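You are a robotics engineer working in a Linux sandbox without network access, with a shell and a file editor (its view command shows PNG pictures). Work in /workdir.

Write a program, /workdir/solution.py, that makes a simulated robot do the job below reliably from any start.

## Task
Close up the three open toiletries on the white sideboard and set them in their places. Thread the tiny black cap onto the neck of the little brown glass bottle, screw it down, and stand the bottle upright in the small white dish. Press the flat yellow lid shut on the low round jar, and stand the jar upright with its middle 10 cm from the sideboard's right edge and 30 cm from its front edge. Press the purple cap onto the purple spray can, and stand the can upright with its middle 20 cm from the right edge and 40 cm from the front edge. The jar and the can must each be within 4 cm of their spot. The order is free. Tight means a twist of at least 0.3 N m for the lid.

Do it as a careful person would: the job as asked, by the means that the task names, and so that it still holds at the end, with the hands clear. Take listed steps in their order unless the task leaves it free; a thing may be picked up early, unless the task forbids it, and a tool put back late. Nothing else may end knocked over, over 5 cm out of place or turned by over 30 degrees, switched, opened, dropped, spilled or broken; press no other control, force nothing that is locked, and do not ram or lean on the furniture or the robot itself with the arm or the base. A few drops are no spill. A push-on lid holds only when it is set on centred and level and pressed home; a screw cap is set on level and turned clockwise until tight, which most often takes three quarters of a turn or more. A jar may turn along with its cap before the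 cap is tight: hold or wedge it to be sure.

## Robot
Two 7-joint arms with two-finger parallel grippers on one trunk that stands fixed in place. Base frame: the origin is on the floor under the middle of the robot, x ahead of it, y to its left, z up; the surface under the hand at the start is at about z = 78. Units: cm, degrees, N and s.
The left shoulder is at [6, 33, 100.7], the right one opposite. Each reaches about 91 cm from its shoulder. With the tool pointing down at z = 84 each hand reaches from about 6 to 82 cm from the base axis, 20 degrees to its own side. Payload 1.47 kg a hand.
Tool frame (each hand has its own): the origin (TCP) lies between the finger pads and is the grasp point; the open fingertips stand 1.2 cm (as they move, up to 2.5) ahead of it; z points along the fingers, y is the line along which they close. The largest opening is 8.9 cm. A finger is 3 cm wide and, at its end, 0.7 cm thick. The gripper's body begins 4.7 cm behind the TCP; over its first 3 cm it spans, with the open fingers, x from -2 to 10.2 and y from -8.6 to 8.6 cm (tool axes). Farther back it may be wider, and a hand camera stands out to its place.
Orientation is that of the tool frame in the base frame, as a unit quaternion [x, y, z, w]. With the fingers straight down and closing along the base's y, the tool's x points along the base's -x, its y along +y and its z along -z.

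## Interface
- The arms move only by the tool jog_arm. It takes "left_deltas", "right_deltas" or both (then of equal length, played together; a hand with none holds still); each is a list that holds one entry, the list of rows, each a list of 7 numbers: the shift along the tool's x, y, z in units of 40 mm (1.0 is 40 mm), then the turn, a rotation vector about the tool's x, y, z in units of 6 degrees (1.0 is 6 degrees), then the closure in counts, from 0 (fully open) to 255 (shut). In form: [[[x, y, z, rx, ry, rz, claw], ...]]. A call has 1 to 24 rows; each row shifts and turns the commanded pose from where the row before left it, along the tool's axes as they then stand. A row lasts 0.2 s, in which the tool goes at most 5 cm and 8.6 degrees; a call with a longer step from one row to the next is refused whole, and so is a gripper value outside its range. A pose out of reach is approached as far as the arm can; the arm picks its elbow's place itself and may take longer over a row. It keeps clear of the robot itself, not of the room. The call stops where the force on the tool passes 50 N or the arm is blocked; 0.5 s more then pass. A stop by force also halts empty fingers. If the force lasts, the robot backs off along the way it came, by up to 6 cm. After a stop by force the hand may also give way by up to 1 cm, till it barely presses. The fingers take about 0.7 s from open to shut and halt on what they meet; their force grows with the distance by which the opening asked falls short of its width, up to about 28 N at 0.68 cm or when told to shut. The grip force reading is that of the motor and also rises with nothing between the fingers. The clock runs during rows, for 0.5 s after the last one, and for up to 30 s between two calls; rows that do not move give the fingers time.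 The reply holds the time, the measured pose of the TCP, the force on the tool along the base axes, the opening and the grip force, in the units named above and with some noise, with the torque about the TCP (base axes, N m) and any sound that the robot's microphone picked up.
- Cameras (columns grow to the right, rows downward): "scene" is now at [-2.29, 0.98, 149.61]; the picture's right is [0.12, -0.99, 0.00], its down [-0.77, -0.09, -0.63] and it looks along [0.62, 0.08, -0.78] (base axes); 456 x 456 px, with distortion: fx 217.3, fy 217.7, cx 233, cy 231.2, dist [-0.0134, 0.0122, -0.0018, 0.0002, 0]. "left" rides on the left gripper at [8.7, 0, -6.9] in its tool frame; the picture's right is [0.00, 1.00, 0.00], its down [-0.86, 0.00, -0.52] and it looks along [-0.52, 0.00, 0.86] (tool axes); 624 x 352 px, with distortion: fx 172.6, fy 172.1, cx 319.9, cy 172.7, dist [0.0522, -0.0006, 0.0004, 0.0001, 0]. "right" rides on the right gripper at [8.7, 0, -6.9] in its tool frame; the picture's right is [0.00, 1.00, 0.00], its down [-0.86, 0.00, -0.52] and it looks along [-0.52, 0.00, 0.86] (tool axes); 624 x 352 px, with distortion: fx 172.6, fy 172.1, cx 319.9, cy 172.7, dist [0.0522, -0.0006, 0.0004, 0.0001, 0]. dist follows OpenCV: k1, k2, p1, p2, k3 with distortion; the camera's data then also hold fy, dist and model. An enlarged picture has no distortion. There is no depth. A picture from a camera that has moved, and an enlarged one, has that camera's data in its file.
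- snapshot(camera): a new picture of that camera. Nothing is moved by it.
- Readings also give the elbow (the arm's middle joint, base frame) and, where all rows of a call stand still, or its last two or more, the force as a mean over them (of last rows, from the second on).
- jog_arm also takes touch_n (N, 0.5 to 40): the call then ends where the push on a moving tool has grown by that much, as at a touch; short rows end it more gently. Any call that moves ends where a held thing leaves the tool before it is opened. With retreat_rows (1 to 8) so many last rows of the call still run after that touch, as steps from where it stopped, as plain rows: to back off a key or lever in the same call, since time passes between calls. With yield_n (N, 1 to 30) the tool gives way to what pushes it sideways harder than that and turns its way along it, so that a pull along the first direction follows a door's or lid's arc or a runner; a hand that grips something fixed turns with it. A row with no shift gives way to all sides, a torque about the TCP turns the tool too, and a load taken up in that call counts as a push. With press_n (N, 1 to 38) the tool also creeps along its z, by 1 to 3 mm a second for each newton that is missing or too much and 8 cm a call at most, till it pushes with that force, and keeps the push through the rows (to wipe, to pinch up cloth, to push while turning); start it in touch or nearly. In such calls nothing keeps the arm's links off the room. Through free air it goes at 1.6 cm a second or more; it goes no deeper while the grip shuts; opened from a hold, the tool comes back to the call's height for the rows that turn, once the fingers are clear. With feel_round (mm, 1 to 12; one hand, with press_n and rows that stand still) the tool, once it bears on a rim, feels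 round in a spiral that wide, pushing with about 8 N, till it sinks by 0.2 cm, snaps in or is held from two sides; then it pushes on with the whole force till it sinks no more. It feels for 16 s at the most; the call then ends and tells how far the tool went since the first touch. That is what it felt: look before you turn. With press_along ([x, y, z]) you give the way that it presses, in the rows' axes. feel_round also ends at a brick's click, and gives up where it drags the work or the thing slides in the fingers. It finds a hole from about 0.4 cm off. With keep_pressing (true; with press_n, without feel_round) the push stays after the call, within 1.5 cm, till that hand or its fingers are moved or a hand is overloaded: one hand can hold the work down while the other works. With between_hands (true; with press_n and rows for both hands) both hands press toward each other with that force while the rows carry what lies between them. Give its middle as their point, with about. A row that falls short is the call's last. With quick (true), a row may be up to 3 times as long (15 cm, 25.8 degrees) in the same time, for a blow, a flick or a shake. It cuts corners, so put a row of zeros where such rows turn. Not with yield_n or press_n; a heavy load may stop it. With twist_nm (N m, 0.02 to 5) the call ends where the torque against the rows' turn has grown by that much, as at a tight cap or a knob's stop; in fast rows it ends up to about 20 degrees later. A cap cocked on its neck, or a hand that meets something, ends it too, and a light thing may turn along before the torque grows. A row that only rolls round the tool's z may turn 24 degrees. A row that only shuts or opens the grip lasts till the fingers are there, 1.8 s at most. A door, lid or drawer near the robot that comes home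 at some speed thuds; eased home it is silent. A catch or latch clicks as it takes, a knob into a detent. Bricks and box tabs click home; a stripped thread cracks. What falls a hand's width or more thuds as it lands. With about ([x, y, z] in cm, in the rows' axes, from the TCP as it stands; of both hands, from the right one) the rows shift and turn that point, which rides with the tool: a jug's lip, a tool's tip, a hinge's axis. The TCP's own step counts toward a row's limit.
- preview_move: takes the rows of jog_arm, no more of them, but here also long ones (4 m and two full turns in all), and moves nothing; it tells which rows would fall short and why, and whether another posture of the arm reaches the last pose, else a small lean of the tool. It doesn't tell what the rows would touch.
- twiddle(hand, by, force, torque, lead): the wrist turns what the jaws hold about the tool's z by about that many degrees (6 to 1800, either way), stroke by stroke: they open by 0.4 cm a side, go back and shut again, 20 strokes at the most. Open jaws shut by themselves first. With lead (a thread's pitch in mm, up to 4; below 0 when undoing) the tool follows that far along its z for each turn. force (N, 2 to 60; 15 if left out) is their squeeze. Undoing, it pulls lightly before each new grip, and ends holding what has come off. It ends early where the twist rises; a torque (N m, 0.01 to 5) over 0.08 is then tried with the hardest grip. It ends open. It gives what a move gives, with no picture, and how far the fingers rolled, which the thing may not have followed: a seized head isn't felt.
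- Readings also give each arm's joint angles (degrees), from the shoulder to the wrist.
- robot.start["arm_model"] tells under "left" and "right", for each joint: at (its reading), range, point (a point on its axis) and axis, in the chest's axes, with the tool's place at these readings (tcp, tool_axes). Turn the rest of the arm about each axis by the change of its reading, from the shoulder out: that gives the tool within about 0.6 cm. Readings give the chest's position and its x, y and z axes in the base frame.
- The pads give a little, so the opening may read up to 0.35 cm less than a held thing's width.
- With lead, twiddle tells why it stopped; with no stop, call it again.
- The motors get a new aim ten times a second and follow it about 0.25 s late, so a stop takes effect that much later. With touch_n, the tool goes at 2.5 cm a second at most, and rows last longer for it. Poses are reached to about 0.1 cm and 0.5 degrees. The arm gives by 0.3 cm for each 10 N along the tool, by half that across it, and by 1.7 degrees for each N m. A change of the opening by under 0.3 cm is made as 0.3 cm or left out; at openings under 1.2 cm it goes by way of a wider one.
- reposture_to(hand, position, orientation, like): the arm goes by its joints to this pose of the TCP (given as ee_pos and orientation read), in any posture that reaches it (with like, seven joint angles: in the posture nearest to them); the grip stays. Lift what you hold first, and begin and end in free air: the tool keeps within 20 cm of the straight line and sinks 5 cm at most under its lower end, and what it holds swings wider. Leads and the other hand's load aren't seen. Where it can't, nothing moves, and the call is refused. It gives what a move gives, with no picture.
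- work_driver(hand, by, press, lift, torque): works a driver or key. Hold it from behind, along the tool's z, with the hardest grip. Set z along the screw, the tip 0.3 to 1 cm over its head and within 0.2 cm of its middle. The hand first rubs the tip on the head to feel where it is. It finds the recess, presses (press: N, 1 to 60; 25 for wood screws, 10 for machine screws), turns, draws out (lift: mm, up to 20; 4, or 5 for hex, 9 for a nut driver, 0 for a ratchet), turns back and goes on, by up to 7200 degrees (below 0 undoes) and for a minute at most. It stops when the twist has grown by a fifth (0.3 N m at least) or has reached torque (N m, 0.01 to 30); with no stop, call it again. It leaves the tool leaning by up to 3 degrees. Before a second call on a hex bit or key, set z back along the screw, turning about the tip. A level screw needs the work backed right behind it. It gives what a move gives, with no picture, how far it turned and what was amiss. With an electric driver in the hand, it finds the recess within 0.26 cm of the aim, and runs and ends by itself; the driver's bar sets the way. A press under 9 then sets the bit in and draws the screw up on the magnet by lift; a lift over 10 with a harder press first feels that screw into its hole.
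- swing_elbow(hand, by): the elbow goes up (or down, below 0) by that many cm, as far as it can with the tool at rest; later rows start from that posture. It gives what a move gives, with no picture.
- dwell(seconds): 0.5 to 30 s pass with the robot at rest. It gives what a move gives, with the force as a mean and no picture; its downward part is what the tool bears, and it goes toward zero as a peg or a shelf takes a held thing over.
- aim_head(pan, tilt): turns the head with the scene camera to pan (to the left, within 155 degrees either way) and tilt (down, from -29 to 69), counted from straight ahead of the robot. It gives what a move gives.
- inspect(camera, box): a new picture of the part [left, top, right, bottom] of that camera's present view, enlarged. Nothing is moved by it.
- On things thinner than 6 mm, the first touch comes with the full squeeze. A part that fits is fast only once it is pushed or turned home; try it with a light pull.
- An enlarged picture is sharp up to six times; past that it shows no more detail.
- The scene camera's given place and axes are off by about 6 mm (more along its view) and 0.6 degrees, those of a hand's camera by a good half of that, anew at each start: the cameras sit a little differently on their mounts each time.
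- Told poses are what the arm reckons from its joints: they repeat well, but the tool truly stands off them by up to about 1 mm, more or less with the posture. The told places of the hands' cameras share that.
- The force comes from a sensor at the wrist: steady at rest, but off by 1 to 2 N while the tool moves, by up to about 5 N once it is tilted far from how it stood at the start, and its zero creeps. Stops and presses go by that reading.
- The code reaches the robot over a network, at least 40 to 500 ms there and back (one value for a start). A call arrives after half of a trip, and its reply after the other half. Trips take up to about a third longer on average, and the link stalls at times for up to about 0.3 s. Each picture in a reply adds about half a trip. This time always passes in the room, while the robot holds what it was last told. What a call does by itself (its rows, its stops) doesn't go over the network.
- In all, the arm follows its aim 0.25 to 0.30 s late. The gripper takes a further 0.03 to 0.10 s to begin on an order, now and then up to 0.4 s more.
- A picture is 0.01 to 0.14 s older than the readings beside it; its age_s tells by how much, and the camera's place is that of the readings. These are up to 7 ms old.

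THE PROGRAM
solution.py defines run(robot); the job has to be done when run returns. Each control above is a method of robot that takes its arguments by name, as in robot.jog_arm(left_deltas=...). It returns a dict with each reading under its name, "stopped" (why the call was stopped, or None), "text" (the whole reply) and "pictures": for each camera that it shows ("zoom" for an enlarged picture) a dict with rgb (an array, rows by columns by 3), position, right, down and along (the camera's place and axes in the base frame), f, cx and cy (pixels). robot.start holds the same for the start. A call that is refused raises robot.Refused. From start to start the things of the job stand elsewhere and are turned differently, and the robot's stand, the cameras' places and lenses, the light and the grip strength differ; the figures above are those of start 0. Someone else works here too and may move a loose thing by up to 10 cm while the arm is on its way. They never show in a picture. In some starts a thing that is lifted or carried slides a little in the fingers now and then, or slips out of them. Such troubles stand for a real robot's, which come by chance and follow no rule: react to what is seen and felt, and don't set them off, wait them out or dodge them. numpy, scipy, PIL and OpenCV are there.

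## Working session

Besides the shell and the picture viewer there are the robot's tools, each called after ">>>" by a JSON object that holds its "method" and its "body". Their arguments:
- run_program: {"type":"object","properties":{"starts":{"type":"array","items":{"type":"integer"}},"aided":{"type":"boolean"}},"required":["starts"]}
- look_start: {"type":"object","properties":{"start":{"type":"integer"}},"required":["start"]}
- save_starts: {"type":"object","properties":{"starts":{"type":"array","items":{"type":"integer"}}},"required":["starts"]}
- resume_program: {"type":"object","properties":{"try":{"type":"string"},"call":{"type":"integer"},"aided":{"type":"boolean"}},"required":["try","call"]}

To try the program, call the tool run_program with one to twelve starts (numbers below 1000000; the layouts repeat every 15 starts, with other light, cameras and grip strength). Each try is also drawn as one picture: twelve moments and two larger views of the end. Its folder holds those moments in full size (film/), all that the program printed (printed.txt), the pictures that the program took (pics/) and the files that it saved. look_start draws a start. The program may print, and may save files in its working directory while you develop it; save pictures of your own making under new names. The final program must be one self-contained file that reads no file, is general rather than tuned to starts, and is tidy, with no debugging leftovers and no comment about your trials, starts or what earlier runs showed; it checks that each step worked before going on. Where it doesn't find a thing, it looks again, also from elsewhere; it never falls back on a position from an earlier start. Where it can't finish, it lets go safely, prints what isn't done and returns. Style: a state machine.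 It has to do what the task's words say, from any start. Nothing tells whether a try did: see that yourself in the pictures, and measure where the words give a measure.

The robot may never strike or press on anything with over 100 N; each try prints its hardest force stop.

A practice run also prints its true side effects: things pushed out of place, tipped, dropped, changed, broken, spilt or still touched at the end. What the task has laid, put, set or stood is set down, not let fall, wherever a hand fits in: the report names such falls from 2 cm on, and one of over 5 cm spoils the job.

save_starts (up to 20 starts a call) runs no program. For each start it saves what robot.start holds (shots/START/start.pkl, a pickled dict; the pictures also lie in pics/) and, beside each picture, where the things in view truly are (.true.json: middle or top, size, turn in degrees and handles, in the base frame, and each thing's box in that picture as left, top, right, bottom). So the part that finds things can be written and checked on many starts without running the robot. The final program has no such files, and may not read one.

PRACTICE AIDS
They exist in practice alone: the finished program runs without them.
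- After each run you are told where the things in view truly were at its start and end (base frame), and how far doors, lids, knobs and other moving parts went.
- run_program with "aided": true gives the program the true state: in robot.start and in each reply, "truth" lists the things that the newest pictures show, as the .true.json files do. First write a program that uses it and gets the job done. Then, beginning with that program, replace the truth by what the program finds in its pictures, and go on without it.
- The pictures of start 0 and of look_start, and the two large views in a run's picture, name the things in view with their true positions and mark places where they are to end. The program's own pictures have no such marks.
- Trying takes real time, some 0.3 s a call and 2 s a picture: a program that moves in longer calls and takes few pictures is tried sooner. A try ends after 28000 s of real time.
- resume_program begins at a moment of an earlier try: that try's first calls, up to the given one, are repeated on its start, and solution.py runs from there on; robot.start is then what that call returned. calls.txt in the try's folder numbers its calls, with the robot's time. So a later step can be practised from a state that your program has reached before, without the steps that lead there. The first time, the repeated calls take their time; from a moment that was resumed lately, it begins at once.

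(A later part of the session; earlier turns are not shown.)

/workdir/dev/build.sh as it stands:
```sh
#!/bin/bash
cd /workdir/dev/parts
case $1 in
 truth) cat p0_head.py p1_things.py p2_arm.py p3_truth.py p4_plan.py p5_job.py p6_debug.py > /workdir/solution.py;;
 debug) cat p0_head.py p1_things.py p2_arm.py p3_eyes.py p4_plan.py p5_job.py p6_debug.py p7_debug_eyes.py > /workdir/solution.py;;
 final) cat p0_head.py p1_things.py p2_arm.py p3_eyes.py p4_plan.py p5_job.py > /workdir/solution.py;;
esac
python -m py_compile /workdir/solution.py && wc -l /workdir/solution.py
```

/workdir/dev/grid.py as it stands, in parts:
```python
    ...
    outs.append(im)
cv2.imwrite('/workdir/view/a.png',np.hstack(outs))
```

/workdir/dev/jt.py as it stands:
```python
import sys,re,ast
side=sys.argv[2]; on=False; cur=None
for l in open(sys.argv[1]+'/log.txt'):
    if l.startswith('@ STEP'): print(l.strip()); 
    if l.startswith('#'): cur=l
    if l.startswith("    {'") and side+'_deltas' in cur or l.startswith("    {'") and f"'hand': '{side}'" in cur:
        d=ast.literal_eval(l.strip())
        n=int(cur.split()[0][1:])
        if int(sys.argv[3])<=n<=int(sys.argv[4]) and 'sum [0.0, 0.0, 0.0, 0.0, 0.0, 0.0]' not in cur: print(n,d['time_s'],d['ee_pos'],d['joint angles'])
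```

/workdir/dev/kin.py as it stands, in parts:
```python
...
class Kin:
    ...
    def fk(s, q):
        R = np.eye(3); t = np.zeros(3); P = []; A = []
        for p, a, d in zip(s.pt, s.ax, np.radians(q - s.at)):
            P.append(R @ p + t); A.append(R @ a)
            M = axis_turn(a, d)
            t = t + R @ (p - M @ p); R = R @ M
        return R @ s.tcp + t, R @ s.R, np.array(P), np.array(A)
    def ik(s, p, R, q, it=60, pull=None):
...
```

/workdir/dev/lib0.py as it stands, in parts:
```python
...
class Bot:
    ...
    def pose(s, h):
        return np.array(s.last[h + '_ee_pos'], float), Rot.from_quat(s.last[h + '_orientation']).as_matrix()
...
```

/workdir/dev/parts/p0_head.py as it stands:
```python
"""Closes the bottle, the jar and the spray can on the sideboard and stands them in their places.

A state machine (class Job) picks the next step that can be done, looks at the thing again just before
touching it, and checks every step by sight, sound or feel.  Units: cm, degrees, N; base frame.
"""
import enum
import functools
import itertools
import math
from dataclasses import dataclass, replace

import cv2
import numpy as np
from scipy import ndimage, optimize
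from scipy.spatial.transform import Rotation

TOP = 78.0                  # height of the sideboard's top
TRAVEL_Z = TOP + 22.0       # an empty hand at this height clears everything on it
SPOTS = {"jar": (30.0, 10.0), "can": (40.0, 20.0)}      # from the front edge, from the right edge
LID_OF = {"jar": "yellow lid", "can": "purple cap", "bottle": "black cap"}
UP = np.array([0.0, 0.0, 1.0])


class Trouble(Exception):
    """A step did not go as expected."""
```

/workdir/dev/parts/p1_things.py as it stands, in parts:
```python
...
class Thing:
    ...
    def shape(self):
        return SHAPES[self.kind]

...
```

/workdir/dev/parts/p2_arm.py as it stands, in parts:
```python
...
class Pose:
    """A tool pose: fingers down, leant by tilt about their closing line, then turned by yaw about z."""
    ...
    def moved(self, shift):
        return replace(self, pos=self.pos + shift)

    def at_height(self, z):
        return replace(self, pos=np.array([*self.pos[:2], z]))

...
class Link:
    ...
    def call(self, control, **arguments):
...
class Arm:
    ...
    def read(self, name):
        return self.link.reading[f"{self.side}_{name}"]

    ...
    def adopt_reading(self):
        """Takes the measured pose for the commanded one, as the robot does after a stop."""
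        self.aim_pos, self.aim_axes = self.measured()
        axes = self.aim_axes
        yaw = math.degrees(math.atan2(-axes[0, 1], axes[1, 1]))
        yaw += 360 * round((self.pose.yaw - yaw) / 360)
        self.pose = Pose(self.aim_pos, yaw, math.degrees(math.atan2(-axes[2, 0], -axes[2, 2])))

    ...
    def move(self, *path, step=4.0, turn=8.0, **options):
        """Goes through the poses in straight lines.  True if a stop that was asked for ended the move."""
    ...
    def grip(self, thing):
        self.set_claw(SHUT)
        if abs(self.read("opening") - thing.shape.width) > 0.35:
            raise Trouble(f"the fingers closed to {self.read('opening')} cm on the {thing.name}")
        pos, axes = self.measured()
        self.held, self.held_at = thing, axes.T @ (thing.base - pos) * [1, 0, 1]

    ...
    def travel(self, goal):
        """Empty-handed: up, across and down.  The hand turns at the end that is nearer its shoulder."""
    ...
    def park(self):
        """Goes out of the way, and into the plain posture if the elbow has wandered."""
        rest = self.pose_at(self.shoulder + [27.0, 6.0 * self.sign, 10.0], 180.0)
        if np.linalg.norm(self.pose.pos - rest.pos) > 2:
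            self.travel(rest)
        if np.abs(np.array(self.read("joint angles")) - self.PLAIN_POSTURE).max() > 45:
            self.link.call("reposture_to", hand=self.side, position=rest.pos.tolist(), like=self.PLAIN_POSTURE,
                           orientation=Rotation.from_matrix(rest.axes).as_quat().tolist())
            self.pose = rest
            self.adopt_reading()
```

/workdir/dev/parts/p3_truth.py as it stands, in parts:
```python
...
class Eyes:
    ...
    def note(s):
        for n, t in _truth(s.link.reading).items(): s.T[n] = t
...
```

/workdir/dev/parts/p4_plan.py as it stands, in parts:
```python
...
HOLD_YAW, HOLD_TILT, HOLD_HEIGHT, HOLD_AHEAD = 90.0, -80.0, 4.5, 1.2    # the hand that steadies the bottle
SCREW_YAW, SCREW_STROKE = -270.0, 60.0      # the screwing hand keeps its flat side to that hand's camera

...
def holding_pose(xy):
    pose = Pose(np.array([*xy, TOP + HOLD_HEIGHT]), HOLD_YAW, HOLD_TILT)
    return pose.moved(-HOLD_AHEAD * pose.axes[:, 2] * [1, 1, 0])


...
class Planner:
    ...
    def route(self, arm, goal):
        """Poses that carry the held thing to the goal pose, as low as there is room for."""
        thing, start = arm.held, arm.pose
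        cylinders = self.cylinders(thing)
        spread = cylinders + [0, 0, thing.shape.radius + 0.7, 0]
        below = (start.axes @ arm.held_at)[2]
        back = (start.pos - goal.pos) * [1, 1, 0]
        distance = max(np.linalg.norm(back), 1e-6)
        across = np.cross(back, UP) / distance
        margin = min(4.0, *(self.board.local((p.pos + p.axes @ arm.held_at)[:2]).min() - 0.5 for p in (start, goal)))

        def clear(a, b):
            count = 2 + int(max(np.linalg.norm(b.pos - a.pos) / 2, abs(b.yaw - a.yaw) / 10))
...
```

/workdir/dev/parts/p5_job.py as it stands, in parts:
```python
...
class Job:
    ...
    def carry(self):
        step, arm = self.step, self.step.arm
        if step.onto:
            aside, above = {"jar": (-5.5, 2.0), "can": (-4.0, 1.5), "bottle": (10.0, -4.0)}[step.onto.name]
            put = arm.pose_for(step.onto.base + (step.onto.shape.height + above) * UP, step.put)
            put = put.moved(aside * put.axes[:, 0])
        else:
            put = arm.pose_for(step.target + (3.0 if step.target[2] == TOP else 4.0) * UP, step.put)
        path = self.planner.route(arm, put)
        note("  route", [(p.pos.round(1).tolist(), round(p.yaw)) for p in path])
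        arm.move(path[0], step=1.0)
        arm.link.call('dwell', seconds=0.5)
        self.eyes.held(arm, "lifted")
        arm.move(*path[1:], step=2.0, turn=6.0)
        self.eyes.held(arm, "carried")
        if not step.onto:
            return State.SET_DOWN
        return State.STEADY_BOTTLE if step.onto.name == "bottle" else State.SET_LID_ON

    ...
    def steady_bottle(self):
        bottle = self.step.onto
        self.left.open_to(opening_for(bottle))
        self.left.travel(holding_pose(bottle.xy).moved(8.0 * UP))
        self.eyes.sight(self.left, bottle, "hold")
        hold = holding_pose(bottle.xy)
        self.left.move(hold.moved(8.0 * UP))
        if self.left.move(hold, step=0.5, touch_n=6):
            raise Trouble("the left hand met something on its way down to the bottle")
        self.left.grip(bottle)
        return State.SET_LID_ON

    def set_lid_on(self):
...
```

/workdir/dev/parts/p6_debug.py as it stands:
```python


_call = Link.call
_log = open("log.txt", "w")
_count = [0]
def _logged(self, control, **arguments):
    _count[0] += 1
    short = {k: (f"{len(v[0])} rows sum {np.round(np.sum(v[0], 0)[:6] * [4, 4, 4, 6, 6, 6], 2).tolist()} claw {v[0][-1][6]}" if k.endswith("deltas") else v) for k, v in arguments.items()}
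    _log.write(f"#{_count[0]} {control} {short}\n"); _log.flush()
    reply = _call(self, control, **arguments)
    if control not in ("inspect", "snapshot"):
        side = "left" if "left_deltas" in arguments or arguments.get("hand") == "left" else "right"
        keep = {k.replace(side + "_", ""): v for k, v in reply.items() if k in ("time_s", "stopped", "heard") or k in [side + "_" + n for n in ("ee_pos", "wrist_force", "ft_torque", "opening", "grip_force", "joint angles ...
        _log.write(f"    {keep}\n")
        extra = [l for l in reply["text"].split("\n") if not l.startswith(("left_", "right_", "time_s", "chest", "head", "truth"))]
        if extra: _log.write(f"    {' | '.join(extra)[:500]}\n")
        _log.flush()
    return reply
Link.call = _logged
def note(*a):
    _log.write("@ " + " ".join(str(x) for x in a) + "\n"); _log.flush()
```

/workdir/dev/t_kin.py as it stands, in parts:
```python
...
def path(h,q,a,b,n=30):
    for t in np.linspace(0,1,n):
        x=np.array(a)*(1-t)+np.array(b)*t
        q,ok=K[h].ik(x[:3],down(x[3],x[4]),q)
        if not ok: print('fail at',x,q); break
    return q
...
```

```bash
cd /workdir && awk '/STEP closed can/,/STEP yellow/' runs/015_start17/log.txt | grep -v "joints allow" | cut -c1-260 | tail -n 19; ls runs/015_start17/*can.pkl; tail -n 12 runs/015_start23/log.txt | cut -c1-400; python dev/jt.py runs/015_start23 left 150 250 | tail -n 12
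```

```text
    {'stopped': None, 'time_s': 145.7, 'ee_pos': [55.89, 22.38, 91.24], 'wrist_force': [-0.4, -0.3, -0.6], 'mean force': [-0.54, -0.34, -0.63], 'ft_torque': [0.13, -0.07, -0.02], 'opening': 4.79, 'grip_force': 28.0, 'joint angles': [29.4, 44.4, 26.9, 75.2, -26
@   route [([56.1, 22.3, 94.2], -132), ([62.7, 6.1, 94.2], -146), ([69.4, -10.2, 94.2], -160), ([69.4, -10.2, 94.2], -160), ([69.4, -10.2, 94.2], -160), ([69.4, -10.2, 94.2], -160)]
#70 jog_arm {'right_deltas': '4 rows sum [1.34, 0.0, -2.88, 0.0, 0.0, 0.0] claw 255'}
    {'stopped': None, 'time_s': 147.8, 'ee_pos': [55.9, 22.4, 94.43], 'wrist_force': [-0.5, -0.5, -2.4], 'ft_torque': [0.16, -0.09, -0.02], 'opening': 4.72, 'grip_force': 27.6, 'joint angles': [29.5, 42.8, 27.7, 72.7, -25.5, 44.6, 13.1]}
#71 dwell {'seconds': 0.5}
    {'stopped': None, 'time_s': 148.9, 'ee_pos': [55.89, 22.4, 94.44], 'wrist_force': [-0.6, -0.3, -2.5], 'mean force': [-0.59, -0.45, -2.4], 'ft_torque': [0.13, -0.1, -0.03], 'opening': 4.72, 'grip_force': 26.9, 'joint angles': [29.5, 42.8, 27.7, 72.7, -25.5,
#72 inspect {'camera': 'right', 'box': [194, 146, 440, 352]}
#73 jog_arm {'right_deltas': '18 rows sum [-6.72, 33.96, -3.13, -11.85, -0.0, 25.42] claw 255'}
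    {'stopped': None, 'time_s': 153.6, 'ee_pos': [69.27, -10.12, 94.37], 'wrist_force': [-0.1, 0.0, 1.0], 'ft_torque': [0.06, -0.07, 0.0], 'opening': 4.72, 'grip_force': 27.8, 'joint angles': [-0.1, 26.2, 23.0, 97.5, -16.6, 33.8, 10.5]}
#74 inspect {'camera': 'right', 'box': [208, 155, 430, 352]}
#75 jog_arm {'right_deltas': '16 rows sum [-1.61, 0.0, 3.44, 0.0, 0.0, 0.0] claw 255', 'touch_n': 3}
    {'stopped': "stopped in row 3 (right hand): the force on the tool changed by as much as was asked; the commanded pose now lies on the row's line, as far along as the tool got", 'time_s': 155.2, 'ee_pos': [69.27, -10.08, 94.37], 'wrist_force': [0.1, 0.1, 0.
@   down at [-0.11  0.07  3.13]
#76 jog_arm {'right_deltas': '1 rows sum [0.0, 0.0, 0.0, 0.0, 0.0, 0.0] claw 48'}
    {'stopped': None, 'time_s': 156.3, 'ee_pos': [69.27, -10.08, 94.36], 'wrist_force': [-0.2, -0.1, -1.2], 'mean force': [-0.09, -0.11, -0.94], 'ft_torque': [0.07, -0.08, -0.02], 'opening': 7.23, 'grip_force': 0.0, 'joint angles': [0.1, 26.2, 22.8, 97.5, -16.
#77 jog_arm {'right_deltas': '5 rows sum [3.74, -0.0, -7.97, -0.04, 0.0, -0.02] claw 48'}
    {'stopped': None, 'time_s': 158.2, 'ee_pos': [69.37, -10.04, 103.2], 'wrist_force': [-0.3, -0.4, -1.0], 'ft_torque': [0.1, -0.08, 0.0], 'opening': 7.23, 'grip_force': 0.0, 'joint angles': [-0.3, 22.1, 24.6, 88.6, -12.9, 46.5, 7.6]}
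#78 inspect {'camera': 'right', 'box': [274, 149, 366, 239]}
@ STEP yellow lid right take [ 41. -10.  80.] -147 0.0 put [54.8 -6.7 84.3] -152 t=158.2
runs/015_start17/019_under_can.pkl
runs/015_start17/021_closed_closedcan.pkl
runs/015_start17/022_high_closedcan.pkl
runs/015_start17/023_low_closedcan.pkl
runs/015_start17/024_heldlifted_closedcan.pkl
runs/015_start17/025_heldcarried_closedcan.pkl
runs/015_start17/026_set_closedcan.pkl
    {'stopped': None, 'time_s': 349.1, 'ee_pos': [54.92, -0.11, 87.81], 'wrist_force': [0.3, 0.0, -0.7], 'ft_torque': [-0.04, 0.01, 0.0], 'opening': 3.12, 'grip_force': 27.7, 'joint angles': [50.0, 16.7, -15.5, 122.7, 13.1, 15.7, -10.6]}
    left joints allow a turn about the tool's z of: [220.0, -220.0] | hardest press of base, trunk or arm so far: 35 N
#200 dwell {'seconds': 0.5}
    {'stopped': None, 'time_s': 350.2, 'ee_pos': [33.19, -39.03, 110.84], 'wrist_force': [0.2, 0.5, -0.4], 'mean force': [0.07, 0.34, -0.52], 'ft_torque': [-0.08, 0.01, -0.01], 'opening': 3.84, 'grip_force': 0.1, 'joint angles': [2.1, -38.5, -9.2, 126.6, -5.8, 91.6, 7.0]}
    hardest press of base, trunk or arm so far: 35 N
#201 inspect {'camera': 'left', 'box': [239, 163, 399, 326]}
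#202 jog_arm {'left_deltas': '15 rows sum [12.44, -24.19, 3.82, 8.92, 0.0, -19.13] claw 255'}
    {'stopped': None, 'time_s': 354.2, 'ee_pos': [77.0, 16.44, 89.97], 'wrist_force': [0.2, -0.2, -0.7], 'ft_torque': [0.0, -0.01, 0.02], 'opening': 3.12, 'grip_force': 28.0, 'joint angles': [28.0, 39.6, -19.3, 84.0, 20.7, 32.9, -13.0]}
    left joints allow a turn about the tool's z of: [200.0, -210.0] | hardest press of base, trunk or arm so far: 35 N
#203 jog_arm {'right_deltas': '1 rows sum [0.0, 0.0, 0.0, 0.0, 0.0, 0.0] claw 0'}
    {'stopped': None, 'time_s': 355.4, 'ee_pos': [33.2, -39.03, 110.84], 'wrist_force': [-0.2, 0.7, -0.5], 'mean force': [0.08, 0.48, -0.38], 'ft_torque': [-0.11, -0.04, 0.0], 'opening': 8.88, 'grip_force': 0.1, 'joint angles': [2.1, -38.5, -9.2, 126.6, -5.8, 91.6, 7.0]}
    right joints allow a turn about the tool's z of: [270.0, -270.0] | hardest press of base, trunk or arm so far: 35 N
@ STEP bottle left take [64.1 10.3 83.1] 159 0.0 put [55.8  0.  83.1] 146 t=197.4
@ STEP black cap right take [47.   5.  80.8] -167 0.0 put [55.5 -0.1 87.4] -270 t=224.5
150 258.9 [55.53, 1.0, 83.19] [126.2, -103.7, -103.6, 115.4, -28.1, 25.9, -84.5]
188 327.1 [55.31, 0.92, 91.16] [125.7, -97.0, -97.1, 118.9, -26.0, 26.5, -77.4]
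190 332.8 [34.75, 36.7, 110.17] [24.5, -58.9, -21.4, 141.1, -17.5, 75.4, -1.5]
191 334.3 [33.23, 39.42, 110.81] [17.6, -42.0, -19.3, 126.9, -12.6, 92.2, 13.8]
@ STEP closed bottle left take [55.2  0.  83.2] 146 -25.0 put [76.8 17.  84. ] 167 t=334.3
193 339.9 [54.73, 0.07, 100.74] [52.1, 4.7, -18.4, 114.6, 2.7, 35.1, -2.9]
195 342.2 [54.87, -0.04, 92.52] [50.3, 11.4, -16.4, 120.9, 7.6, 22.5, -6.4]
197 346.6 [55.05, -0.14, 83.98] [47.3, 21.5, -12.0, 123.0, 17.3, 10.5, -14.2]
199 349.1 [54.92, -0.11, 87.81] [50.0, 16.7, -15.5, 122.7, 13.1, 15.7, -10.6]
202 354.2 [77.0, 16.44, 89.97] [28.0, 39.6, -19.3, 84.0, 20.7, 32.9, -13.0]
```

```bash
cd /workdir && grep -l "hardest press" runs/*/log.txt; grep -B3 -m1 "hardest press" runs/015_start23/log.txt | cut -c1-400; cat > dev/t_hold.py <<'EOF'
import sys,glob,ast,pickle,math,numpy as np
from scipy.spatial.transform import Rotation as Rot
exec(open('/workdir/dev/kin.py').read())
for f in sorted(glob.glob('/workdir/runs/01[45]*/*_hold_bottle.pkl')):
    d=pickle.load(open(f,'rb'))['read']
    f2=glob.glob(f.rsplit('/',1)[0]+'/*_under_bottle.pkl')[0]
    e=pickle.load(open(f2,'rb'))['read']
    print(f.split('/')[3],e['left_ee_pos'],'elbow',e['left_elbow'],e['left_joint angles'],'| R',e['right_elbow'],e['right_joint angles'])
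EOF
python dev/t_hold.py
```

```text
runs/015_start23/log.txt
#149 inspect {'camera': 'left', 'box': [272, 217, 365, 323]}
#150 jog_arm {'left_deltas': '16 rows sum [-7.88, 0.0, 1.39, 0.0, 0.0, 0.0] claw 95', 'touch_n': 6}
    {'stopped': None, 'time_s': 258.9, 'ee_pos': [55.53, 1.0, 83.19], 'wrist_force': [0.9, 0.4, 0.4], 'ft_torque': [0.12, 0.0, -0.14], 'opening': 5.6, 'grip_force': 0.1, 'joint angles': [126.2, -103.7, -103.6, 115.4, -28.1, 25.9, -84.5]}
    left joints allow a turn about the tool's z of: [100.0, -320.0] | the left forearm leant on something, up to 31 N | hardest press of base, trunk or arm so far: 31 NTraceback (most recent call last):
  File "/workdir/dev/t_hold.py", line 8, in <module>
    print(f.split('/')[3],e['left_ee_pos'],'elbow',e['left_elbow'],e['left_joint angles'],'| R',e['right_elbow'],e['right_joint angles'])
                          ~^^^^^^^^^^^^^^^
KeyError: 'left_ee_pos'
```

```bash
cd /workdir && python - <<'EOF'
import pickle,glob
d=pickle.load(open(glob.glob('runs/015_start23/*_hold_bottle.pkl')[0],'rb'))
print(d.keys(), d['read'])
EOF
cat > dev/t_hold.py <<'EOF'
import sys,glob,ast,pickle,math,numpy as np
from scipy.spatial.transform import Rotation as Rot
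exec(open('/workdir/dev/kin.py').read())
st=pickle.load(open('/workdir/shots/0/start.pkl','rb')); K=Kin(st,'left'); KR=Kin(st,'right')
for f in sorted(glob.glob('/workdir/runs/01[45]*/log.txt')):
    L=open(f).read().split('\n')
    for i,l in enumerate(L):
        if "'touch_n': 6" in l:
            d=ast.literal_eval(L[i+1].strip()); q=np.array(d['joint angles'])
            p,R,P,A=K.fk(q)
            j=[k for k,x in enumerate(L) if 'twist_nm' in x][0]; e=ast.literal_eval(L[j+1].strip())
            print(f.split('/')[3],d['ee_pos'],q.round(),'elbow',P[3].round(),'wrist',P[5].round(),'| R',np.round(e['joint angles']),KR.fk(np.array(e['joint angles']))[2][3].round())
EOF
python dev/t_hold.py
```

```text
dict_keys(['position', 'right', 'down', 'along', 'f', 'cx', 'cy', 'age_s', 'rgb', 'truth', 'fresh', 'read', 'cam']) {'stopped': None, 'text': '3.46 times; it has an f, cx and cy of its own', '3.46 times; it has an f, cx and cy of its own': ''}
014_start0 [55.62, 1.05, 82.42] [ 130.  -90. -107.  116.    2.   23. -106.] elbow [29. 52. 99.] wrist [49. 25. 89.] | R [ 10.  32.  29.  93. -17.  60. 164.] [ 25. -27. 123.]
014_start4 [42.74, 1.02, 82.55] [ 121.  -81. -107.  141.   36.   10. -136.] elbow [ 25.  55. 104.] wrist [37. 24. 92.] | R [ 31.  11.  11. 119.  -3.  50. 164.] [ 15. -27. 128.]
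014_start5 [51.72, 1.17, 82.52] [ 139.  -61. -120.  120.   61.   35. -146.] elbow [ 29.  47. 112.] wrist [48. 24. 93.] | R [ 29.  23.   7. 103.  -4.  54. 158.] [ 20. -24. 126.]
014_start6 [52.62, 10.43, 82.48] [ 117.  -78. -112.  124.   19.   32. -120.] elbow [ 23.  57. 105.] wrist [46. 34. 90.] | R [ 45.  35.  -4.  83.   2.  62. 161.] [ 21. -18. 122.]
014_start7 [52.68, 8.11, 82.46] [ 127.  -64. -118.  122.   46.   38. -137.] elbow [ 26.  52. 111.] wrist [48. 31. 92.] | R [ 30.  34.  13.  86.  -8.  61. 165.] [ 23. -22. 122.]
014_start8 [55.54, 1.24, 82.55] [ 127.  -98. -106.  116.  -16.   24.  -93.] elbow [27. 53. 95.] wrist [48. 25. 87.] | R [ 20.  30.  16.  93. -10.  58. 160.] [ 23. -25. 123.]
015_start0 [55.68, 1.13, 82.47] [ 128.  -96. -106.  116.   -9.   23.  -98.] elbow [28. 53. 96.] wrist [48. 25. 88.] | R [ 10.  32.  29.  93. -18.  60. 164.] [ 25. -27. 123.]
015_start10 [45.8, -8.7, 82.36] [  54.   38.  -29.  124.  120.   84. -152.] elbow [ 21.  17. 121.] wrist [42. 14. 93.] | R [ 11.   5.  20. 127.  -2.  48. 152.] [ 13. -30. 129.]
015_start11 [51.61, -8.8, 82.25] [  50.   45.  -30.  113.  118.   85. -147.] elbow [ 23.  16. 118.] wrist [48. 14. 93.] | R [ 37.  14. -10. 116.   3.  51. 144.] [ 16. -27. 128.]
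015_start12 [42.78, -1.85, 82.59] [ 124.  -91. -110.  141.    5.    4. -112.] elbow [26. 55. 98.] wrist [36. 22. 90.] | R [ 60.   8. -21. 124.   4.  49. 156.] [ 12. -26. 129.]
015_start13 [53.73, -3.76, 82.59] [ 146.  -67. -117.  113.   60.   30. -144.] elbow [ 32.  45. 110.] wrist [49. 19. 93.] | R [ 35.  21.  -5. 105.   3.  54. 148.] [ 19. -24. 126.]
015_start14 [55.8, -5.03, 82.68] [ 153.  -64. -123.  107.   64.   35. -144.] elbow [ 33.  42. 111.] wrist [51. 18. 93.] | R [ 27.  23.   2. 101.  -1.  55. 149.] [ 21. -25. 126.]
015_start16 [57.93, -6.9, 82.63] [ 145.  -90. -106.  106.   11.   19. -110.] elbow [33. 46. 99.] wrist [51. 17. 89.] | R [ 35.  26. -11.  98.   6.  56. 142.] [ 21. -24. 125.]
015_start17 [47.59, 10.01, 82.56] [ 122.  -57. -118.  132.   53.   40. -145.] elbow [ 23.  53. 115.] wrist [43. 33. 93.] | R [ 27.  30.  22.  94. -12.  58. 173.] [ 22. -23. 124.]
015_start18 [57.52, 7.92, 82.45] [ 124.  -86. -109.  113.    8.   33. -110.] elbow [ 26.  55. 101.] wrist [50. 32. 89.] | R [ 29.  41.  13.  74. -10.  66. 162.] [ 26. -21. 119.]
015_start23 [55.53, 1.0, 83.19] [ 126. -104. -104.  115.  -28.   26.  -84.] elbow [27. 53. 93.] wrist [48. 26. 87.] | R [ 14.  31.  24.  93. -14.  59. 162.] [ 24. -26. 123.]
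015_start30 [55.4, 1.03, 82.45] [ 129.  -93. -107.  116.   -2.   23. -103.] elbow [28. 53. 98.] wrist [48. 25. 88.] | R [-96. -57. 105.  90.  56.  78. 123.] [ 14.  -8. 115.]
015_start9 [56.59, -4.86, 82.35] [ 152.  -67. -121.  106.   58.   33. -139.] elbow [ 33.  42. 110.] wrist [52. 18. 92.] | R [ 36.  25.  -9.  99.   5.  56. 145.] [ 20. -24. 125.]
```

```bash
cd /workdir && cat > dev/t_hold2.py <<'EOF'
import sys,glob,ast,pickle,math,numpy as np
from scipy.spatial.transform import Rotation as Rot
exec(open('/workdir/dev/kin.py').read())
sys.path.insert(0,'/workdir/dev')
exec(open('/workdir/dev/parts/p0_head.py').read()+open('/workdir/dev/parts/p1_things.py').read()+open('/workdir/dev/parts/p2_arm.py').read())
st=pickle.load(open('/workdir/shots/0/start.pkl','rb')); K=Kin(st,'left')
rng=np.random.default_rng(0)
for xy in [(50,0),(57,-8),(44,8)]:
 for yaw in (90,110,130):
    P=Pose(np.array([*xy,82.5]),yaw,-80.)
    sols=[]
    for i in range(150):
        q0=rng.uniform([-30,0,-90,60,-170,-90,-170],[90,70,90,150,170,120,170])
        q,ok=K.ik(P.pos,P.axes,q0)
        if ok and q[1]>0 and abs(q[2])<90:
            _,_,J,_=K.fk(q); sols.append((q,J[3],J[5]))
    print(xy,yaw)
    for fam in (0,1):
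        S=[s for s in sols if (s[0][5]<0)==fam]
        S.sort(key=lambda s:-s[1][2])
        for q,e,w in S[:1]+S[len(S)//3:][:1]: print('   ',q.round(),e.round(),w.round())
EOF
python dev/t_hold2.py
```

```text
(50, 0) 90
    [  15.   35.   -2.  121.   99.   76. -156.] [ 26.  28. 122.] [47. 23. 94.]
    [ -23.   43.   40.  121.   84.   53. -156.] [ 29.  39. 119.] [47. 23. 94.]
    [  9.  63.  -0.  98. -85. -78.  20.] [ 34.  28. 109.] [53. 26. 80.]
    [ -8.  65.  20.  98. -98. -63.  20.] [ 35.  35. 108.] [53. 26. 80.]
(50, 0) 110
    [  22.   28.   -3.  134.  126.   70. -164.] [ 23.  26. 124.] [40. 21. 94.]
    [  49.   31.  -29.  136.  131.   80. -158.] [ 21.  20. 123.] [39. 21. 94.]
    [ 13.  55.   1. 122. -57. -78.   2.] [ 32.  27. 113.] [42. 24. 79.]
    [ -9.  59.  23. 124. -64. -63.  -9.] [ 34.  35. 112.] [40. 24. 79.]
(50, 0) 130
    [  30.   24.   -1.  142.  157.   67. -174.] [ 20.  25. 125.] [35. 17. 94.]
    [  58.   26.  -27.  143.  161.   71. -164.] [ 17.  20. 125.] [34. 16. 94.]
    [ 23.  53.   3. 134. -24. -85.  -5.] [ 30.  22. 114.] [33. 19. 79.]
    [  8.  55.  19. 135. -27. -80. -18.] [ 32.  28. 113.] [32. 18. 80.]
(57, -8) 90
    [  21.   46.    0.  101.  102.   70. -147.] [ 29.  24. 117.] [53. 15. 93.]
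    [  60.   60.  -49.  103.  130.   99. -135.] [ 23.  12. 112.] [52. 15. 92.]
    [ 16.  78.  -1.  61. -84. -73.  42.] [ 35.  25. 102.] [62. 17. 81.]
    [  8.  79.  15.  61. -98. -65.  42.] [ 35.  28. 101.] [62. 17. 81.]
(57, -8) 110
    [  27.   38.   -1.  114.  129.   61. -158.] [ 26.  23. 120.] [46. 13. 94.]
    [   3.   43.   27.  112.  122.   48. -167.] [ 29.  30. 119.] [48. 13. 94.]
    [ 16.  63.   5.  99. -56. -65.  13.] [ 33.  25. 109.] [50. 17. 80.]
    [ 42.  69. -29.  94. -40. -82.  33.] [ 29.  15. 107.] [52. 17. 81.]
(57, -8) 130
    [  35.   35.   -1.  120.  161.   56. -171.] [ 23.  21. 122.] [41.  9. 94.]
    [ 10.  38.  25. 118. 158.  51. 175.] [ 27.  27. 121.] [43. 10. 94.]
    [ 29.  58.   2. 113. -20. -71.   1.] [ 30.  19. 112.] [41. 12. 79.]
    [ 47.  60. -19. 112. -15. -75.  19.] [ 26.  14. 111.] [42. 13. 80.]
(44, 8) 90
    [   2.   27.    1.  135.   90.   79. -162.] [ 24.  32. 124.] [42. 31. 94.]
    [ -25.   31.   29.  135.   83.   67. -162.] [ 24.  39. 123.] [42. 31. 94.]
    [  1.  56.  -2. 117. -91. -82.   6.] [ 33.  33. 113.] [45. 34. 79.]
    [ 18.  59. -19. 117. -81. -95.   8.] [ 33.  26. 111.] [45. 34. 79.]
(44, 8) 110
    [   8.   20.   -1.  149.  116.   75. -170.] [ 21.  31. 126.] [35. 29. 94.]
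    [  43.   24.  -34.  150.  121.   87. -165.] [ 20.  24. 126.] [34. 29. 94.]
    [  4.  52.  -1. 138. -66. -84.  -9.] [ 32.  31. 114.] [34. 32. 79.]
    [ 20.  54. -15. 136. -60. -95.  -2.] [ 32.  25. 114.] [35. 32. 79.]
(44, 8) 130
    [  27.   16.   -8.  159.  149.   76. -175.] [ 18.  28. 128.] [29. 25. 94.]
    [  95.   40.  -62.  161.  166.   90. -147.] [  9.  12. 122.] [26. 23. 93.]
    [ 10.  53.   6. 149. -34. -95. -17.] [ 32.  28. 114.] [26. 26. 80.]
    [ -8.  56.  22. 151. -38. -87. -30.] [ 33.  35. 113.] [25. 25. 80.]
```

```bash
cd /workdir && python - <<'EOF'
p='dev/parts/p2_arm.py'; s=open(p).read()
a=s.index('        if np.abs(np.array(self.read("joint angles")) - self.PLAIN')
s=s[:a]+'''        if np.abs(np.array(self.read("joint angles")) - self.PLAIN_POSTURE).max() > 45:
            self.reposture(rest, self.PLAIN_POSTURE)

    def reposture(self, pose, joints):
        self.link.call("reposture_to", hand=self.side, position=pose.pos.tolist(), like=joints,
                       orientation=Rotation.from_matrix(pose.axes).as_quat().tolist())
        self.pose = pose
        self.adopt_reading()

    def raise_elbow(self):
        if self.read("elbow")[2] < self.shoulder[2] + 12.0:
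            self.link.call("swing_elbow", hand=self.side, by=20.0)

'''
open(p,'w').write(s)
p='dev/parts/p5_job.py'; s=open(p).read()
s=s.replace('''        self.left.travel(holding_pose(bottle.xy).moved(8.0 * UP))
''','''        self.left.reposture(holding_pose(bottle.xy + [0.0, 10.0]).at_height(TRAVEL_Z + 10.0), HOLD_POSTURE)
        self.left.move(holding_pose(bottle.xy).at_height(TRAVEL_Z), holding_pose(bottle.xy).moved(8.0 * UP))
        note("  elbow", self.left.read("elbow"))
        self.left.raise_elbow()
''')
s=s.replace('''        self.left.grip(bottle)
''','''        self.left.grip(bottle)
        print("  elbow", self.left.read("elbow"), self.left.read("joint angles"))
''')
s=s.replace("        arm.link.call('dwell', seconds=0.5)\n","")
s=s.replace("(3.0 if step.target[2] == TOP else 4.0)","(3.0 if step.target[2] == TOP else 5.0)")
open(p,'w').write(s)
p='dev/parts/p4_plan.py'; s=open(p).read()
s=s.replace("SCREW_YAW, SCREW_STROKE = -270.0, 60.0 ","HOLD_POSTURE = [15.0, 25.0, 0.0, 120.0, 95.0, 80.0, -150.0]             # its joints, with the elbow high\nSCREW_YAW, SCREW_STROKE = -268.0, 56.0 ")
s=s.replace("spread = cylinders + [0, 0, thing.shape.radius + 0.7, 0]","spread = cylinders + [0, 0, thing.shape.radius + 0.7, 0.0 if thing.name in LID_OF.values() else 2.5]")
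open(p,'w').write(s)
EOF
dev/build.sh truth
```

```text
862 /workdir/solution.py
```

>>> {"method": "run_program", "body": {"starts": [23,104,215,326,437,548,659,760], "aided": true}}

```text
start 23: the program ran to its end; ended at 368 s after 211 calls; force stops 0; side effects: none; picture: runs/016_start23/film.png
truly, at the start (base frame, cm): oil dropper bottle middle [64.1, 10.3, 82.0], turned 26.0 degrees; trinket dish middle [77.2, 16.9, 79.2], turned -20.0 degrees; body butter jar middle [58.8, -6.8, 80.5], turned 60.0 degrees; white sideboard top top [68.0, 45.0, 78.0], turned -90.0 degrees; hair spray can middle [55.8, 16.6, 85.7], turned 164.0 degrees; lid middle [46.0, 20.0, 80.1], turned -90.0 degrees; lid middle [47.0, 5.0, 78.9], turned -90.0 degrees; lid middle [46.0, -10.0, 78.5], turned -90.0 degrees
truly, at the end (base frame, cm): oil dropper bottle middle [77.2, 16.9, 82.8], turned 34.0 degrees; trinket dish middle [77.2, 16.9, 79.2], turned -20.0 degrees; body butter jar middle [64.6, -20.1, 80.5], turned 46.0 degrees; white sideboard top top [68.0, 45.0, 78.0], turned -90.0 degrees; hair spray can middle [74.9, -10.0, 85.7], turned 138.0 degrees; tail comb middle [39.5, -57.0, 75.9], turned -82.0 degrees
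truly, parts that move: sideboard right door turns from 0 (shut) to 88 (open) degrees: 0 at the start, 0 to 0 on the way, 0 at the end; sideboard top drawer slides from 0 (shut) to 400 (open) mm: 0 at the start, 0 to 0 on the way, 0 at the end
  elbow [28.39, 27.41, 119.41] [15.0, 40.9, -4.7, 110.2, 96.7, 78.6, -150.3]
done 367.3

start 104: the program ran to its end; ended at 408 s after 209 calls; force stops 0; side effects: none; picture: runs/016_start104/film.png
truly, at the start (base frame, cm): oil dropper bottle middle [66.9, -5.6, 82.0], turned -27.0 degrees; trinket dish middle [79.0, 21.6, 79.2], turned -59.0 degrees; body butter jar middle [56.9, -12.0, 80.5], turned -13.0 degrees; white sideboard top top [68.0, 45.0, 78.0], turned -90.0 degrees; hair spray can middle [66.8, 11.0, 85.7], turned -148.0 degrees; lid middle [46.0, 20.0, 80.1], turned -90.0 degrees; lid middle [46.0, -10.0, 78.5], turned -90.0 degrees; lid middle [47.0, 5.0, 78.9], turned -90.0 degrees
truly, at the end (base frame, cm): oil dropper bottle middle [79.1, 21.7, 82.8], turned 6.0 degrees; trinket dish middle [79.0, 21.6, 79.2], turned -59.0 degrees; body butter jar middle [64.7, -20.0, 80.5], turned 7.0 degrees; white sideboard top top [68.0, 45.0, 78.0], turned -90.0 degrees; hair spray can middle [74.7, -10.0, 85.7], turned -166.0 degrees; tail comb middle [39.5, -57.0, 75.9], turned -82.0 degrees
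truly, parts that move: sideboard right door turns from 0 (shut) to 88 (open) degrees: 0 at the start, 0 to 0 on the way, 0 at the end; sideboard top drawer slides from 0 (shut) to 400 (open) mm: 0 at the start, 0 to 0 on the way, 0 at the end
  elbow [28.9, 26.31, 118.49] [15.8, 43.2, 2.1, 105.6, 99.0, 71.3, -148.9]
done 407.2

start 215: the program ran to its end; ended at 403 s after 213 calls; force stops 0; side effects: none; picture: runs/016_start215/film.png
truly, at the start (base frame, cm): oil dropper bottle middle [59.6, 20.3, 82.0], turned 152.0 degrees; trinket dish middle [73.0, 17.8, 79.2], turned 7.0 degrees; body butter jar middle [47.2, -12.9, 80.5], turned -19.0 degrees; white sideboard top top [58.0, 45.0, 78.0], turned -90.0 degrees; hair spray can middle [43.9, 10.1, 85.7], turned 106.0 degrees; lid middle [36.0, 20.0, 80.1], turned -90.0 degrees; lid middle [36.0, -10.0, 78.5], turned -90.0 degrees; lid middle [37.0, 5.0, 78.9], turned -90.0 degrees
truly, at the end (base frame, cm): oil dropper bottle middle [73.2, 17.7, 82.8], turned 155.0 degrees; trinket dish middle [73.0, 17.8, 79.2], turned 7.0 degrees; body butter jar middle [54.8, -20.1, 80.5], turned -28.0 degrees; white sideboard top top [58.0, 45.0, 78.0], turned -90.0 degrees; hair spray can middle [64.8, -9.9, 85.7], turned 79.0 degrees; lid middle [54.8, -20.1, 82.8], turned -110.0 degrees; tail comb middle [29.5, -57.0, 75.9], turned -82.0 degrees
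truly, parts that move: sideboard right door turns from 0 (shut) to 88 (open) degrees: 0 at the start, 0 to 0 on the way, 0 at the end; sideboard top drawer slides from 0 (shut) to 400 (open) mm: 0 at the start, 0 to 0 on the way, 0 at the end
  elbow [27.41, 29.6, 121.09] [8.1, 36.6, 4.1, 118.0, 95.1, 73.9, -154.7]
done 402.0

start 326: the program ran to its end; ended at 402 s after 208 calls; force stops 0; side effects: none; picture: runs/016_start326/film.png
truly, at the start (base frame, cm): oil dropper bottle middle [56.9, -22.3, 82.0], turned 148.0 degrees; trinket dish middle [82.3, -12.1, 79.2], turned -22.0 degrees; body butter jar middle [47.4, -17.1, 80.5], turned -107.0 degrees; white sideboard top top [58.0, 35.0, 78.0], turned -90.0 degrees; hair spray can middle [45.7, 16.3, 85.7], turned -168.0 degrees; lid middle [36.0, -20.0, 78.5], turned -90.0 degrees; lid middle [37.0, -5.0, 78.9], turned -90.0 degrees; lid middle [36.0, 10.0, 80.1], turned -90.0 degrees
truly, at the end (base frame, cm): oil dropper bottle middle [82.2, -11.7, 82.8], turned 63.0 degrees; trinket dish middle [82.3, -12.1, 79.2], turned -22.0 degrees; body butter jar middle [54.9, -29.9, 80.5], turned 146.0 degrees; white sideboard top top [58.0, 35.0, 78.0], turned -90.0 degrees; hair spray can middle [64.7, -19.9, 85.7], turned 153.0 degrees; lid middle [54.9, -29.9, 82.8], turned 160.0 degrees; lid middle [64.7, -19.9, 92.4], turned -129.0 degrees; hairbrush middle [61.3, 38.6, 79.6], turned 9.0 degrees
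truly, parts that move: sideboard right door turns from 0 (shut) to 88 (open) degrees: 0 at the start, 0 to 0 on the way, 0 at the end; sideboard top drawer slides from 0 (shut) to 400 (open) mm: 0 at the start, 0 to 0 on the way, 0 at the end
  elbow [28.2, 26.81, 119.51] [12.8, 41.0, 12.6, 110.7, 101.9, 63.3, -153.7]
  SLID view black cap [-0.21 -0.05 -0.03] tilt 0 2.3
  SLID carried bottle [ 0.06 -0.18 -0.11] tilt 0 3.08
done 400.8

start 437: the program ran to its end; ended at 452 s after 211 calls; force stops 0; side effects: none; picture: runs/016_start437/film.png
truly, at the start (base frame, cm): oil dropper bottle middle [47.6, 14.9, 82.0], turned 150.0 degrees; trinket dish middle [71.7, 17.1, 79.2], turned -165.0 degrees; body butter jar middle [54.8, -6.7, 80.5], turned -125.0 degrees; white sideboard top top [63.0, 45.0, 78.0], turned -90.0 degrees; hair spray can middle [56.4, 22.6, 85.7], turned 94.0 degrees; lid middle [41.0, -10.0, 78.5], turned -90.0 degrees; lid middle [42.0, 5.0, 78.9], turned -90.0 degrees; lid middle [41.0, 20.0, 80.1], turned -90.0 degrees
truly, at the end (base frame, cm): oil dropper bottle middle [71.9, 17.1, 82.8], turned -178.0 degrees; trinket dish middle [71.7, 17.1, 79.2], turned -165.0 degrees; body butter jar middle [59.7, -20.0, 80.5], turned -139.0 degrees; white sideboard top top [63.0, 45.0, 78.0], turned -90.0 degrees; hair spray can middle [70.0, -10.0, 85.7], turned 66.0 degrees; tail comb middle [34.5, -57.0, 75.9], turned -82.0 degrees; lid middle [59.7, -20.0, 82.8], turned -110.0 degrees
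truly, parts that move: sideboard right door turns from 0 (shut) to 88 (open) degrees: 0 at the start, 0 to 0 on the way, 0 at the end; sideboard top drawer slides from 0 (shut) to 400 (open) mm: 0 at the start, 0 to 0 on the way, 0 at the end
  elbow [25.6, 33.61, 123.11] [-2.5, 31.0, 2.3, 128.4, 85.6, 79.6, -158.8]
done 450.4

start 548: the program ran to its end; ended at 389 s after 211 calls; force stops 0; side effects: none; picture: runs/016_start548/film.png
truly, at the start (base frame, cm): oil dropper bottle middle [64.1, 10.3, 82.0], turned 26.0 degrees; trinket dish middle [77.2, 16.9, 79.2], turned -20.0 degrees; body butter jar middle [58.8, -6.8, 80.5], turned 60.0 degrees; white sideboard top top [68.0, 45.0, 78.0], turned -90.0 degrees; hair spray can middle [55.8, 16.6, 85.7], turned 164.0 degrees; lid middle [46.0, 20.0, 80.1], turned -90.0 degrees; lid middle [46.0, -10.0, 78.5], turned -90.0 degrees; lid middle [47.0, 5.0, 78.9], turned -90.0 degrees
truly, at the end (base frame, cm): oil dropper bottle middle [77.4, 16.8, 82.8], turned 34.0 degrees; trinket dish middle [77.2, 16.9, 79.2], turned -20.0 degrees; body butter jar middle [64.7, -20.0, 80.5], turned 46.0 degrees; white sideboard top top [68.0, 45.0, 78.0], turned -90.0 degrees; hair spray can middle [74.7, -10.1, 85.7], turned 137.0 degrees; tail comb middle [39.5, -57.0, 75.9], turned -82.0 degrees
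truly, parts that move: sideboard right door turns from 0 (shut) to 88 (open) degrees: 0 at the start, 0 to 0 on the way, 0 at the end; sideboard top drawer slides from 0 (shut) to 400 (open) mm: 0 at the start, 0 to 0 on the way, 0 at the end
  elbow [28.61, 27.8, 119.3] [13.7, 41.1, -3.2, 109.7, 96.2, 77.8, -150.1]
done 388.6

start 659: the program ran to its end; ended at 432 s after 208 calls; force stops 0; side effects: none; picture: runs/016_start659/film.png
truly, at the start (base frame, cm): oil dropper bottle middle [66.9, -5.6, 82.0], turned -27.0 degrees; trinket dish middle [79.0, 21.6, 79.2], turned -59.0 degrees; body butter jar middle [56.9, -12.0, 80.5], turned -13.0 degrees; white sideboard top top [68.0, 45.0, 78.0], turned -90.0 degrees; hair spray can middle [66.8, 11.0, 85.7], turned -148.0 degrees; lid middle [46.0, 20.0, 80.1], turned -90.0 degrees; lid middle [47.0, 5.0, 78.9], turned -90.0 degrees; lid middle [46.0, -10.0, 78.5], turned -90.0 degrees
truly, at the end (base frame, cm): oil dropper bottle middle [79.1, 21.5, 82.8], turned 6.0 degrees; trinket dish middle [79.0, 21.6, 79.2], turned -59.0 degrees; body butter jar middle [64.7, -20.2, 80.5], turned 7.0 degrees; white sideboard top top [68.0, 45.0, 78.0], turned -90.0 degrees; hair spray can middle [75.0, -10.2, 85.7], turned -167.0 degrees; tail comb middle [39.5, -57.0, 75.9], turned -82.0 degrees
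truly, parts that move: sideboard right door turns from 0 (shut) to 88 (open) degrees: 0 at the start, 0 to 0 on the way, 0 at the end; sideboard top drawer slides from 0 (shut) to 400 (open) mm: 0 at the start, 0 to 0 on the way, 0 at the end
  elbow [29.0, 26.5, 118.41] [15.1, 43.3, 3.2, 105.5, 98.8, 70.6, -148.9]
done 429.9

start 760: the program ran to its end; ended at 382 s after 210 calls; force stops 0; side effects: none; picture: runs/016_start760/film.png
truly, at the start (base frame, cm): oil dropper bottle middle [52.8, -11.6, 82.0], turned -91.0 degrees; trinket dish middle [80.9, -14.1, 79.2], turned 164.0 degrees; body butter jar middle [48.4, -22.4, 80.5], turned -103.0 degrees; white sideboard top top [58.0, 35.0, 78.0], turned -90.0 degrees; hair spray can middle [41.4, 24.4, 85.7], turned 50.0 degrees; lid middle [36.0, -20.0, 78.5], turned -90.0 degrees; lid middle [36.0, 10.0, 80.1], turned -90.0 degrees; lid middle [37.0, -5.0, 78.9], turned -90.0 degrees
truly, at the end (base frame, cm): oil dropper bottle middle [80.9, -13.9, 82.8], turned -92.0 degrees; trinket dish middle [80.9, -14.1, 79.2], turned 164.0 degrees; body butter jar middle [54.7, -30.1, 80.5], turned -114.0 degrees; white sideboard top top [58.0, 35.0, 78.0], turned -90.0 degrees; hair spray can middle [65.5, -19.8, 85.7], turned 6.0 degrees; lid middle [54.7, -30.1, 82.8], turned -110.0 degrees; lid middle [65.5, -19.8, 92.4], turned -111.0 degrees; hairbrush middle [61.3, 38.6, 79.6], turned 9.0 degrees
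truly, parts that move: sideboard right door turns from 0 (shut) to 88 (open) degrees: 0 at the start, 0 to 0 on the way, 0 at the end; sideboard top drawer slides from 0 (shut) to 400 (open) mm: 0 at the start, 0 to 0 on the way, 0 at the end
  SLID carried can [-0.07 -0.05  3.  ] tilt 0 4.72
  SLID carried black cap [-0.03 -0.   -0.18] tilt 1 2.33
  elbow [26.29, 24.89, 120.9] [20.6, 37.1, 5.4, 117.0, 107.4, 67.5, -156.3]
  SLID carried bottle [-0.22  0.05  0.11] tilt 0 3.08
done 381.1
```

```bash
cd /workdir && cat > dev/t_moved.py <<'EOF'
import glob,pickle,numpy as np
for r in sorted(glob.glob('/workdir/runs/01[3-9]*')):
    prev=None
    for f in sorted(glob.glob(r+'/*.pkl')):
        d=pickle.load(open(f,'rb')); T=d['truth']; tag=f.split('/')[-1][:-4]
        if prev:
            for n,t in T.items():
                if n in prev and 'centre' in t and n in ('yellow lid','purple cap','black cap','jar','can','bottle','dish'):
                    dd=np.array(t['centre'])-prev[n]['centre']
                    own=n.replace(' ','') in tag or {'yellow lid':'jar','purple cap':'can','black cap':'bottle'}.get(n,'#') in tag
                    if np.linalg.norm(dd[:2])>0.6 and not (own and tag.split('_')[1] in('heldcarried','heldview','set','closed','screwed')) and not (own and 'under' in tag and n in('yellow lid','purple cap','black cap')): print(r[-12:],tag,n,dd.round(1))
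        prev=T
EOF
python dev/t_moved.py | head -40; python - <<'EOF'
import pickle,glob
d=pickle.load(open(glob.glob('/workdir/runs/016_start760/*_under_bottle.pkl')[0],'rb'))
print(d['truth']['bottle'], d['fresh'])
EOF
```

```text
/015_start13 063_heldcarried_closedbottle dish [5.4 3.9 0. ]
{'name': 'oil dropper bottle', 'centre': [48.7, -10.0, 82.0], 'size': [3.2, 3.2, 8.0], 'yaw': -80.0, 'tilt': 0, 'foot_top_z': [78.0, 86.0]} ['bottle', 'dish', 'jar', 'top', 'can', 'black cap', 'purple cap', 'yellow lid', 'hairbrush']
```

```bash
cd /workdir && ls runs/016_start23/*.pkl | xargs -n1 basename | tr '\n' ' '; cat > dev/tile2.py <<'EOF'
import sys,pickle,numpy as np,cv2
out=sys.argv[1]; cols=int(sys.argv[2]); sc=float(sys.argv[3])
ims=[]
for f in sys.argv[4:]:
    im=pickle.load(open(f,'rb'))['rgb'][:,:,::-1].copy() if f.endswith('.pkl') else cv2.imread(f)
    g=200/max(np.percentile(im,90),1); im=(np.clip(im*g/255,0,1)**0.8*255).astype(np.uint8)
    im=cv2.resize(im,None,fx=sc,fy=sc,interpolation=cv2.INTER_AREA)
    cv2.putText(im,f.split('/')[-2].split('start')[-1]+':'+f.split('/')[-1].rsplit('.',1)[0],(3,12),0,0.4,(0,0,255),1)
    ims.append(im)
H=max(i.shape[0] for i in ims);W=max(i.shape[1] for i in ims)
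ims=[cv2.copyMakeBorder(i,0,H-i.shape[0],0,W-i.shape[1],0) for i in ims]
while len(ims)%cols: ims.append(ims[0]*0)
cv2.imwrite('/workdir/view/'+out+'.png',np.vstack([np.hstack(ims[r:r+cols]) for r in range(0,len(ims),cols)]))
EOF
python dev/tile2.py a 5 0.6 $(ls runs/016_start23/*.pkl | tail -n +14 | head -n 25); python dev/tile2.py b 5 0.6 $(ls runs/016_start23/*.pkl | tail -n +39 | head -n 25)
```

```text
001_scene.pkl 002_calleft_yellowlid.pkl 003_calleft_yellowlid.pkl 004_calleft_yellowlid.pkl 005_calleft_yellowlid.pkl 006_calleft_yellowlid.pkl 007_calleft_yellowlid.pkl 008_calright_yellowlid.pkl 009_calright_yellowlid.pkl 010_calright_yellowlid.pkl 011_calright_yellowlid.pkl 012_calright_yellowlid.pkl 013_calright_yellowlid.pkl 014_high_purplecap.pkl 015_low_purplecap.pkl 016_heldtaken_purplecap.pkl 017_heldlifted_purplecap.pkl 018_heldcarried_purplecap.pkl 019_under_can.pkl 020_heldview_purplecap.pkl 021_closed_closedcan.pkl 022_high_closedcan.pkl 023_low_closedcan.pkl 024_heldlifted_closedcan.pkl 025_heldcarried_closedcan.pkl 026_set_closedcan.pkl 027_high_yellowlid.pkl 028_low_yellowlid.pkl 029_heldtaken_yellowlid.pkl 030_heldlifted_yellowlid.pkl 031_heldcarried_yellowlid.pkl 032_under_jar.pkl 033_heldview_yellowlid.pkl 034_closed_closedjar.pkl 035_high_closedjar.pkl 036_low_closedjar.pkl 037_heldlifted_closedjar.pkl 038_heldcarried_closedjar.pkl 039_set_closedjar.pkl 040_high_bottle.pkl 041_low_bottle.pkl 042_heldlifted_bottle.pkl 043_heldcarried_bottle.pkl 044_set_bottle.pkl 045_high_blackcap.pkl 046_low_blackcap.pkl 047_heldtaken_blackcap.pkl 048_heldlifted_blackcap.pkl 049_heldcarried_blackcap.pkl 050_hold_bottle.pkl 051_under_bottle.pkl 052_heldview_blackcap.pkl 053_screwed_closedbottle.pkl 054_released_closedbottle.pkl 055_high_closedbottle.pkl 056_low_closedbottle.pkl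 057_heldlifted_closedbottle.pkl 058_heldcarried_closedbottle.pkl 059_set_closedbottle.pkl 060_scene.pkl 
```

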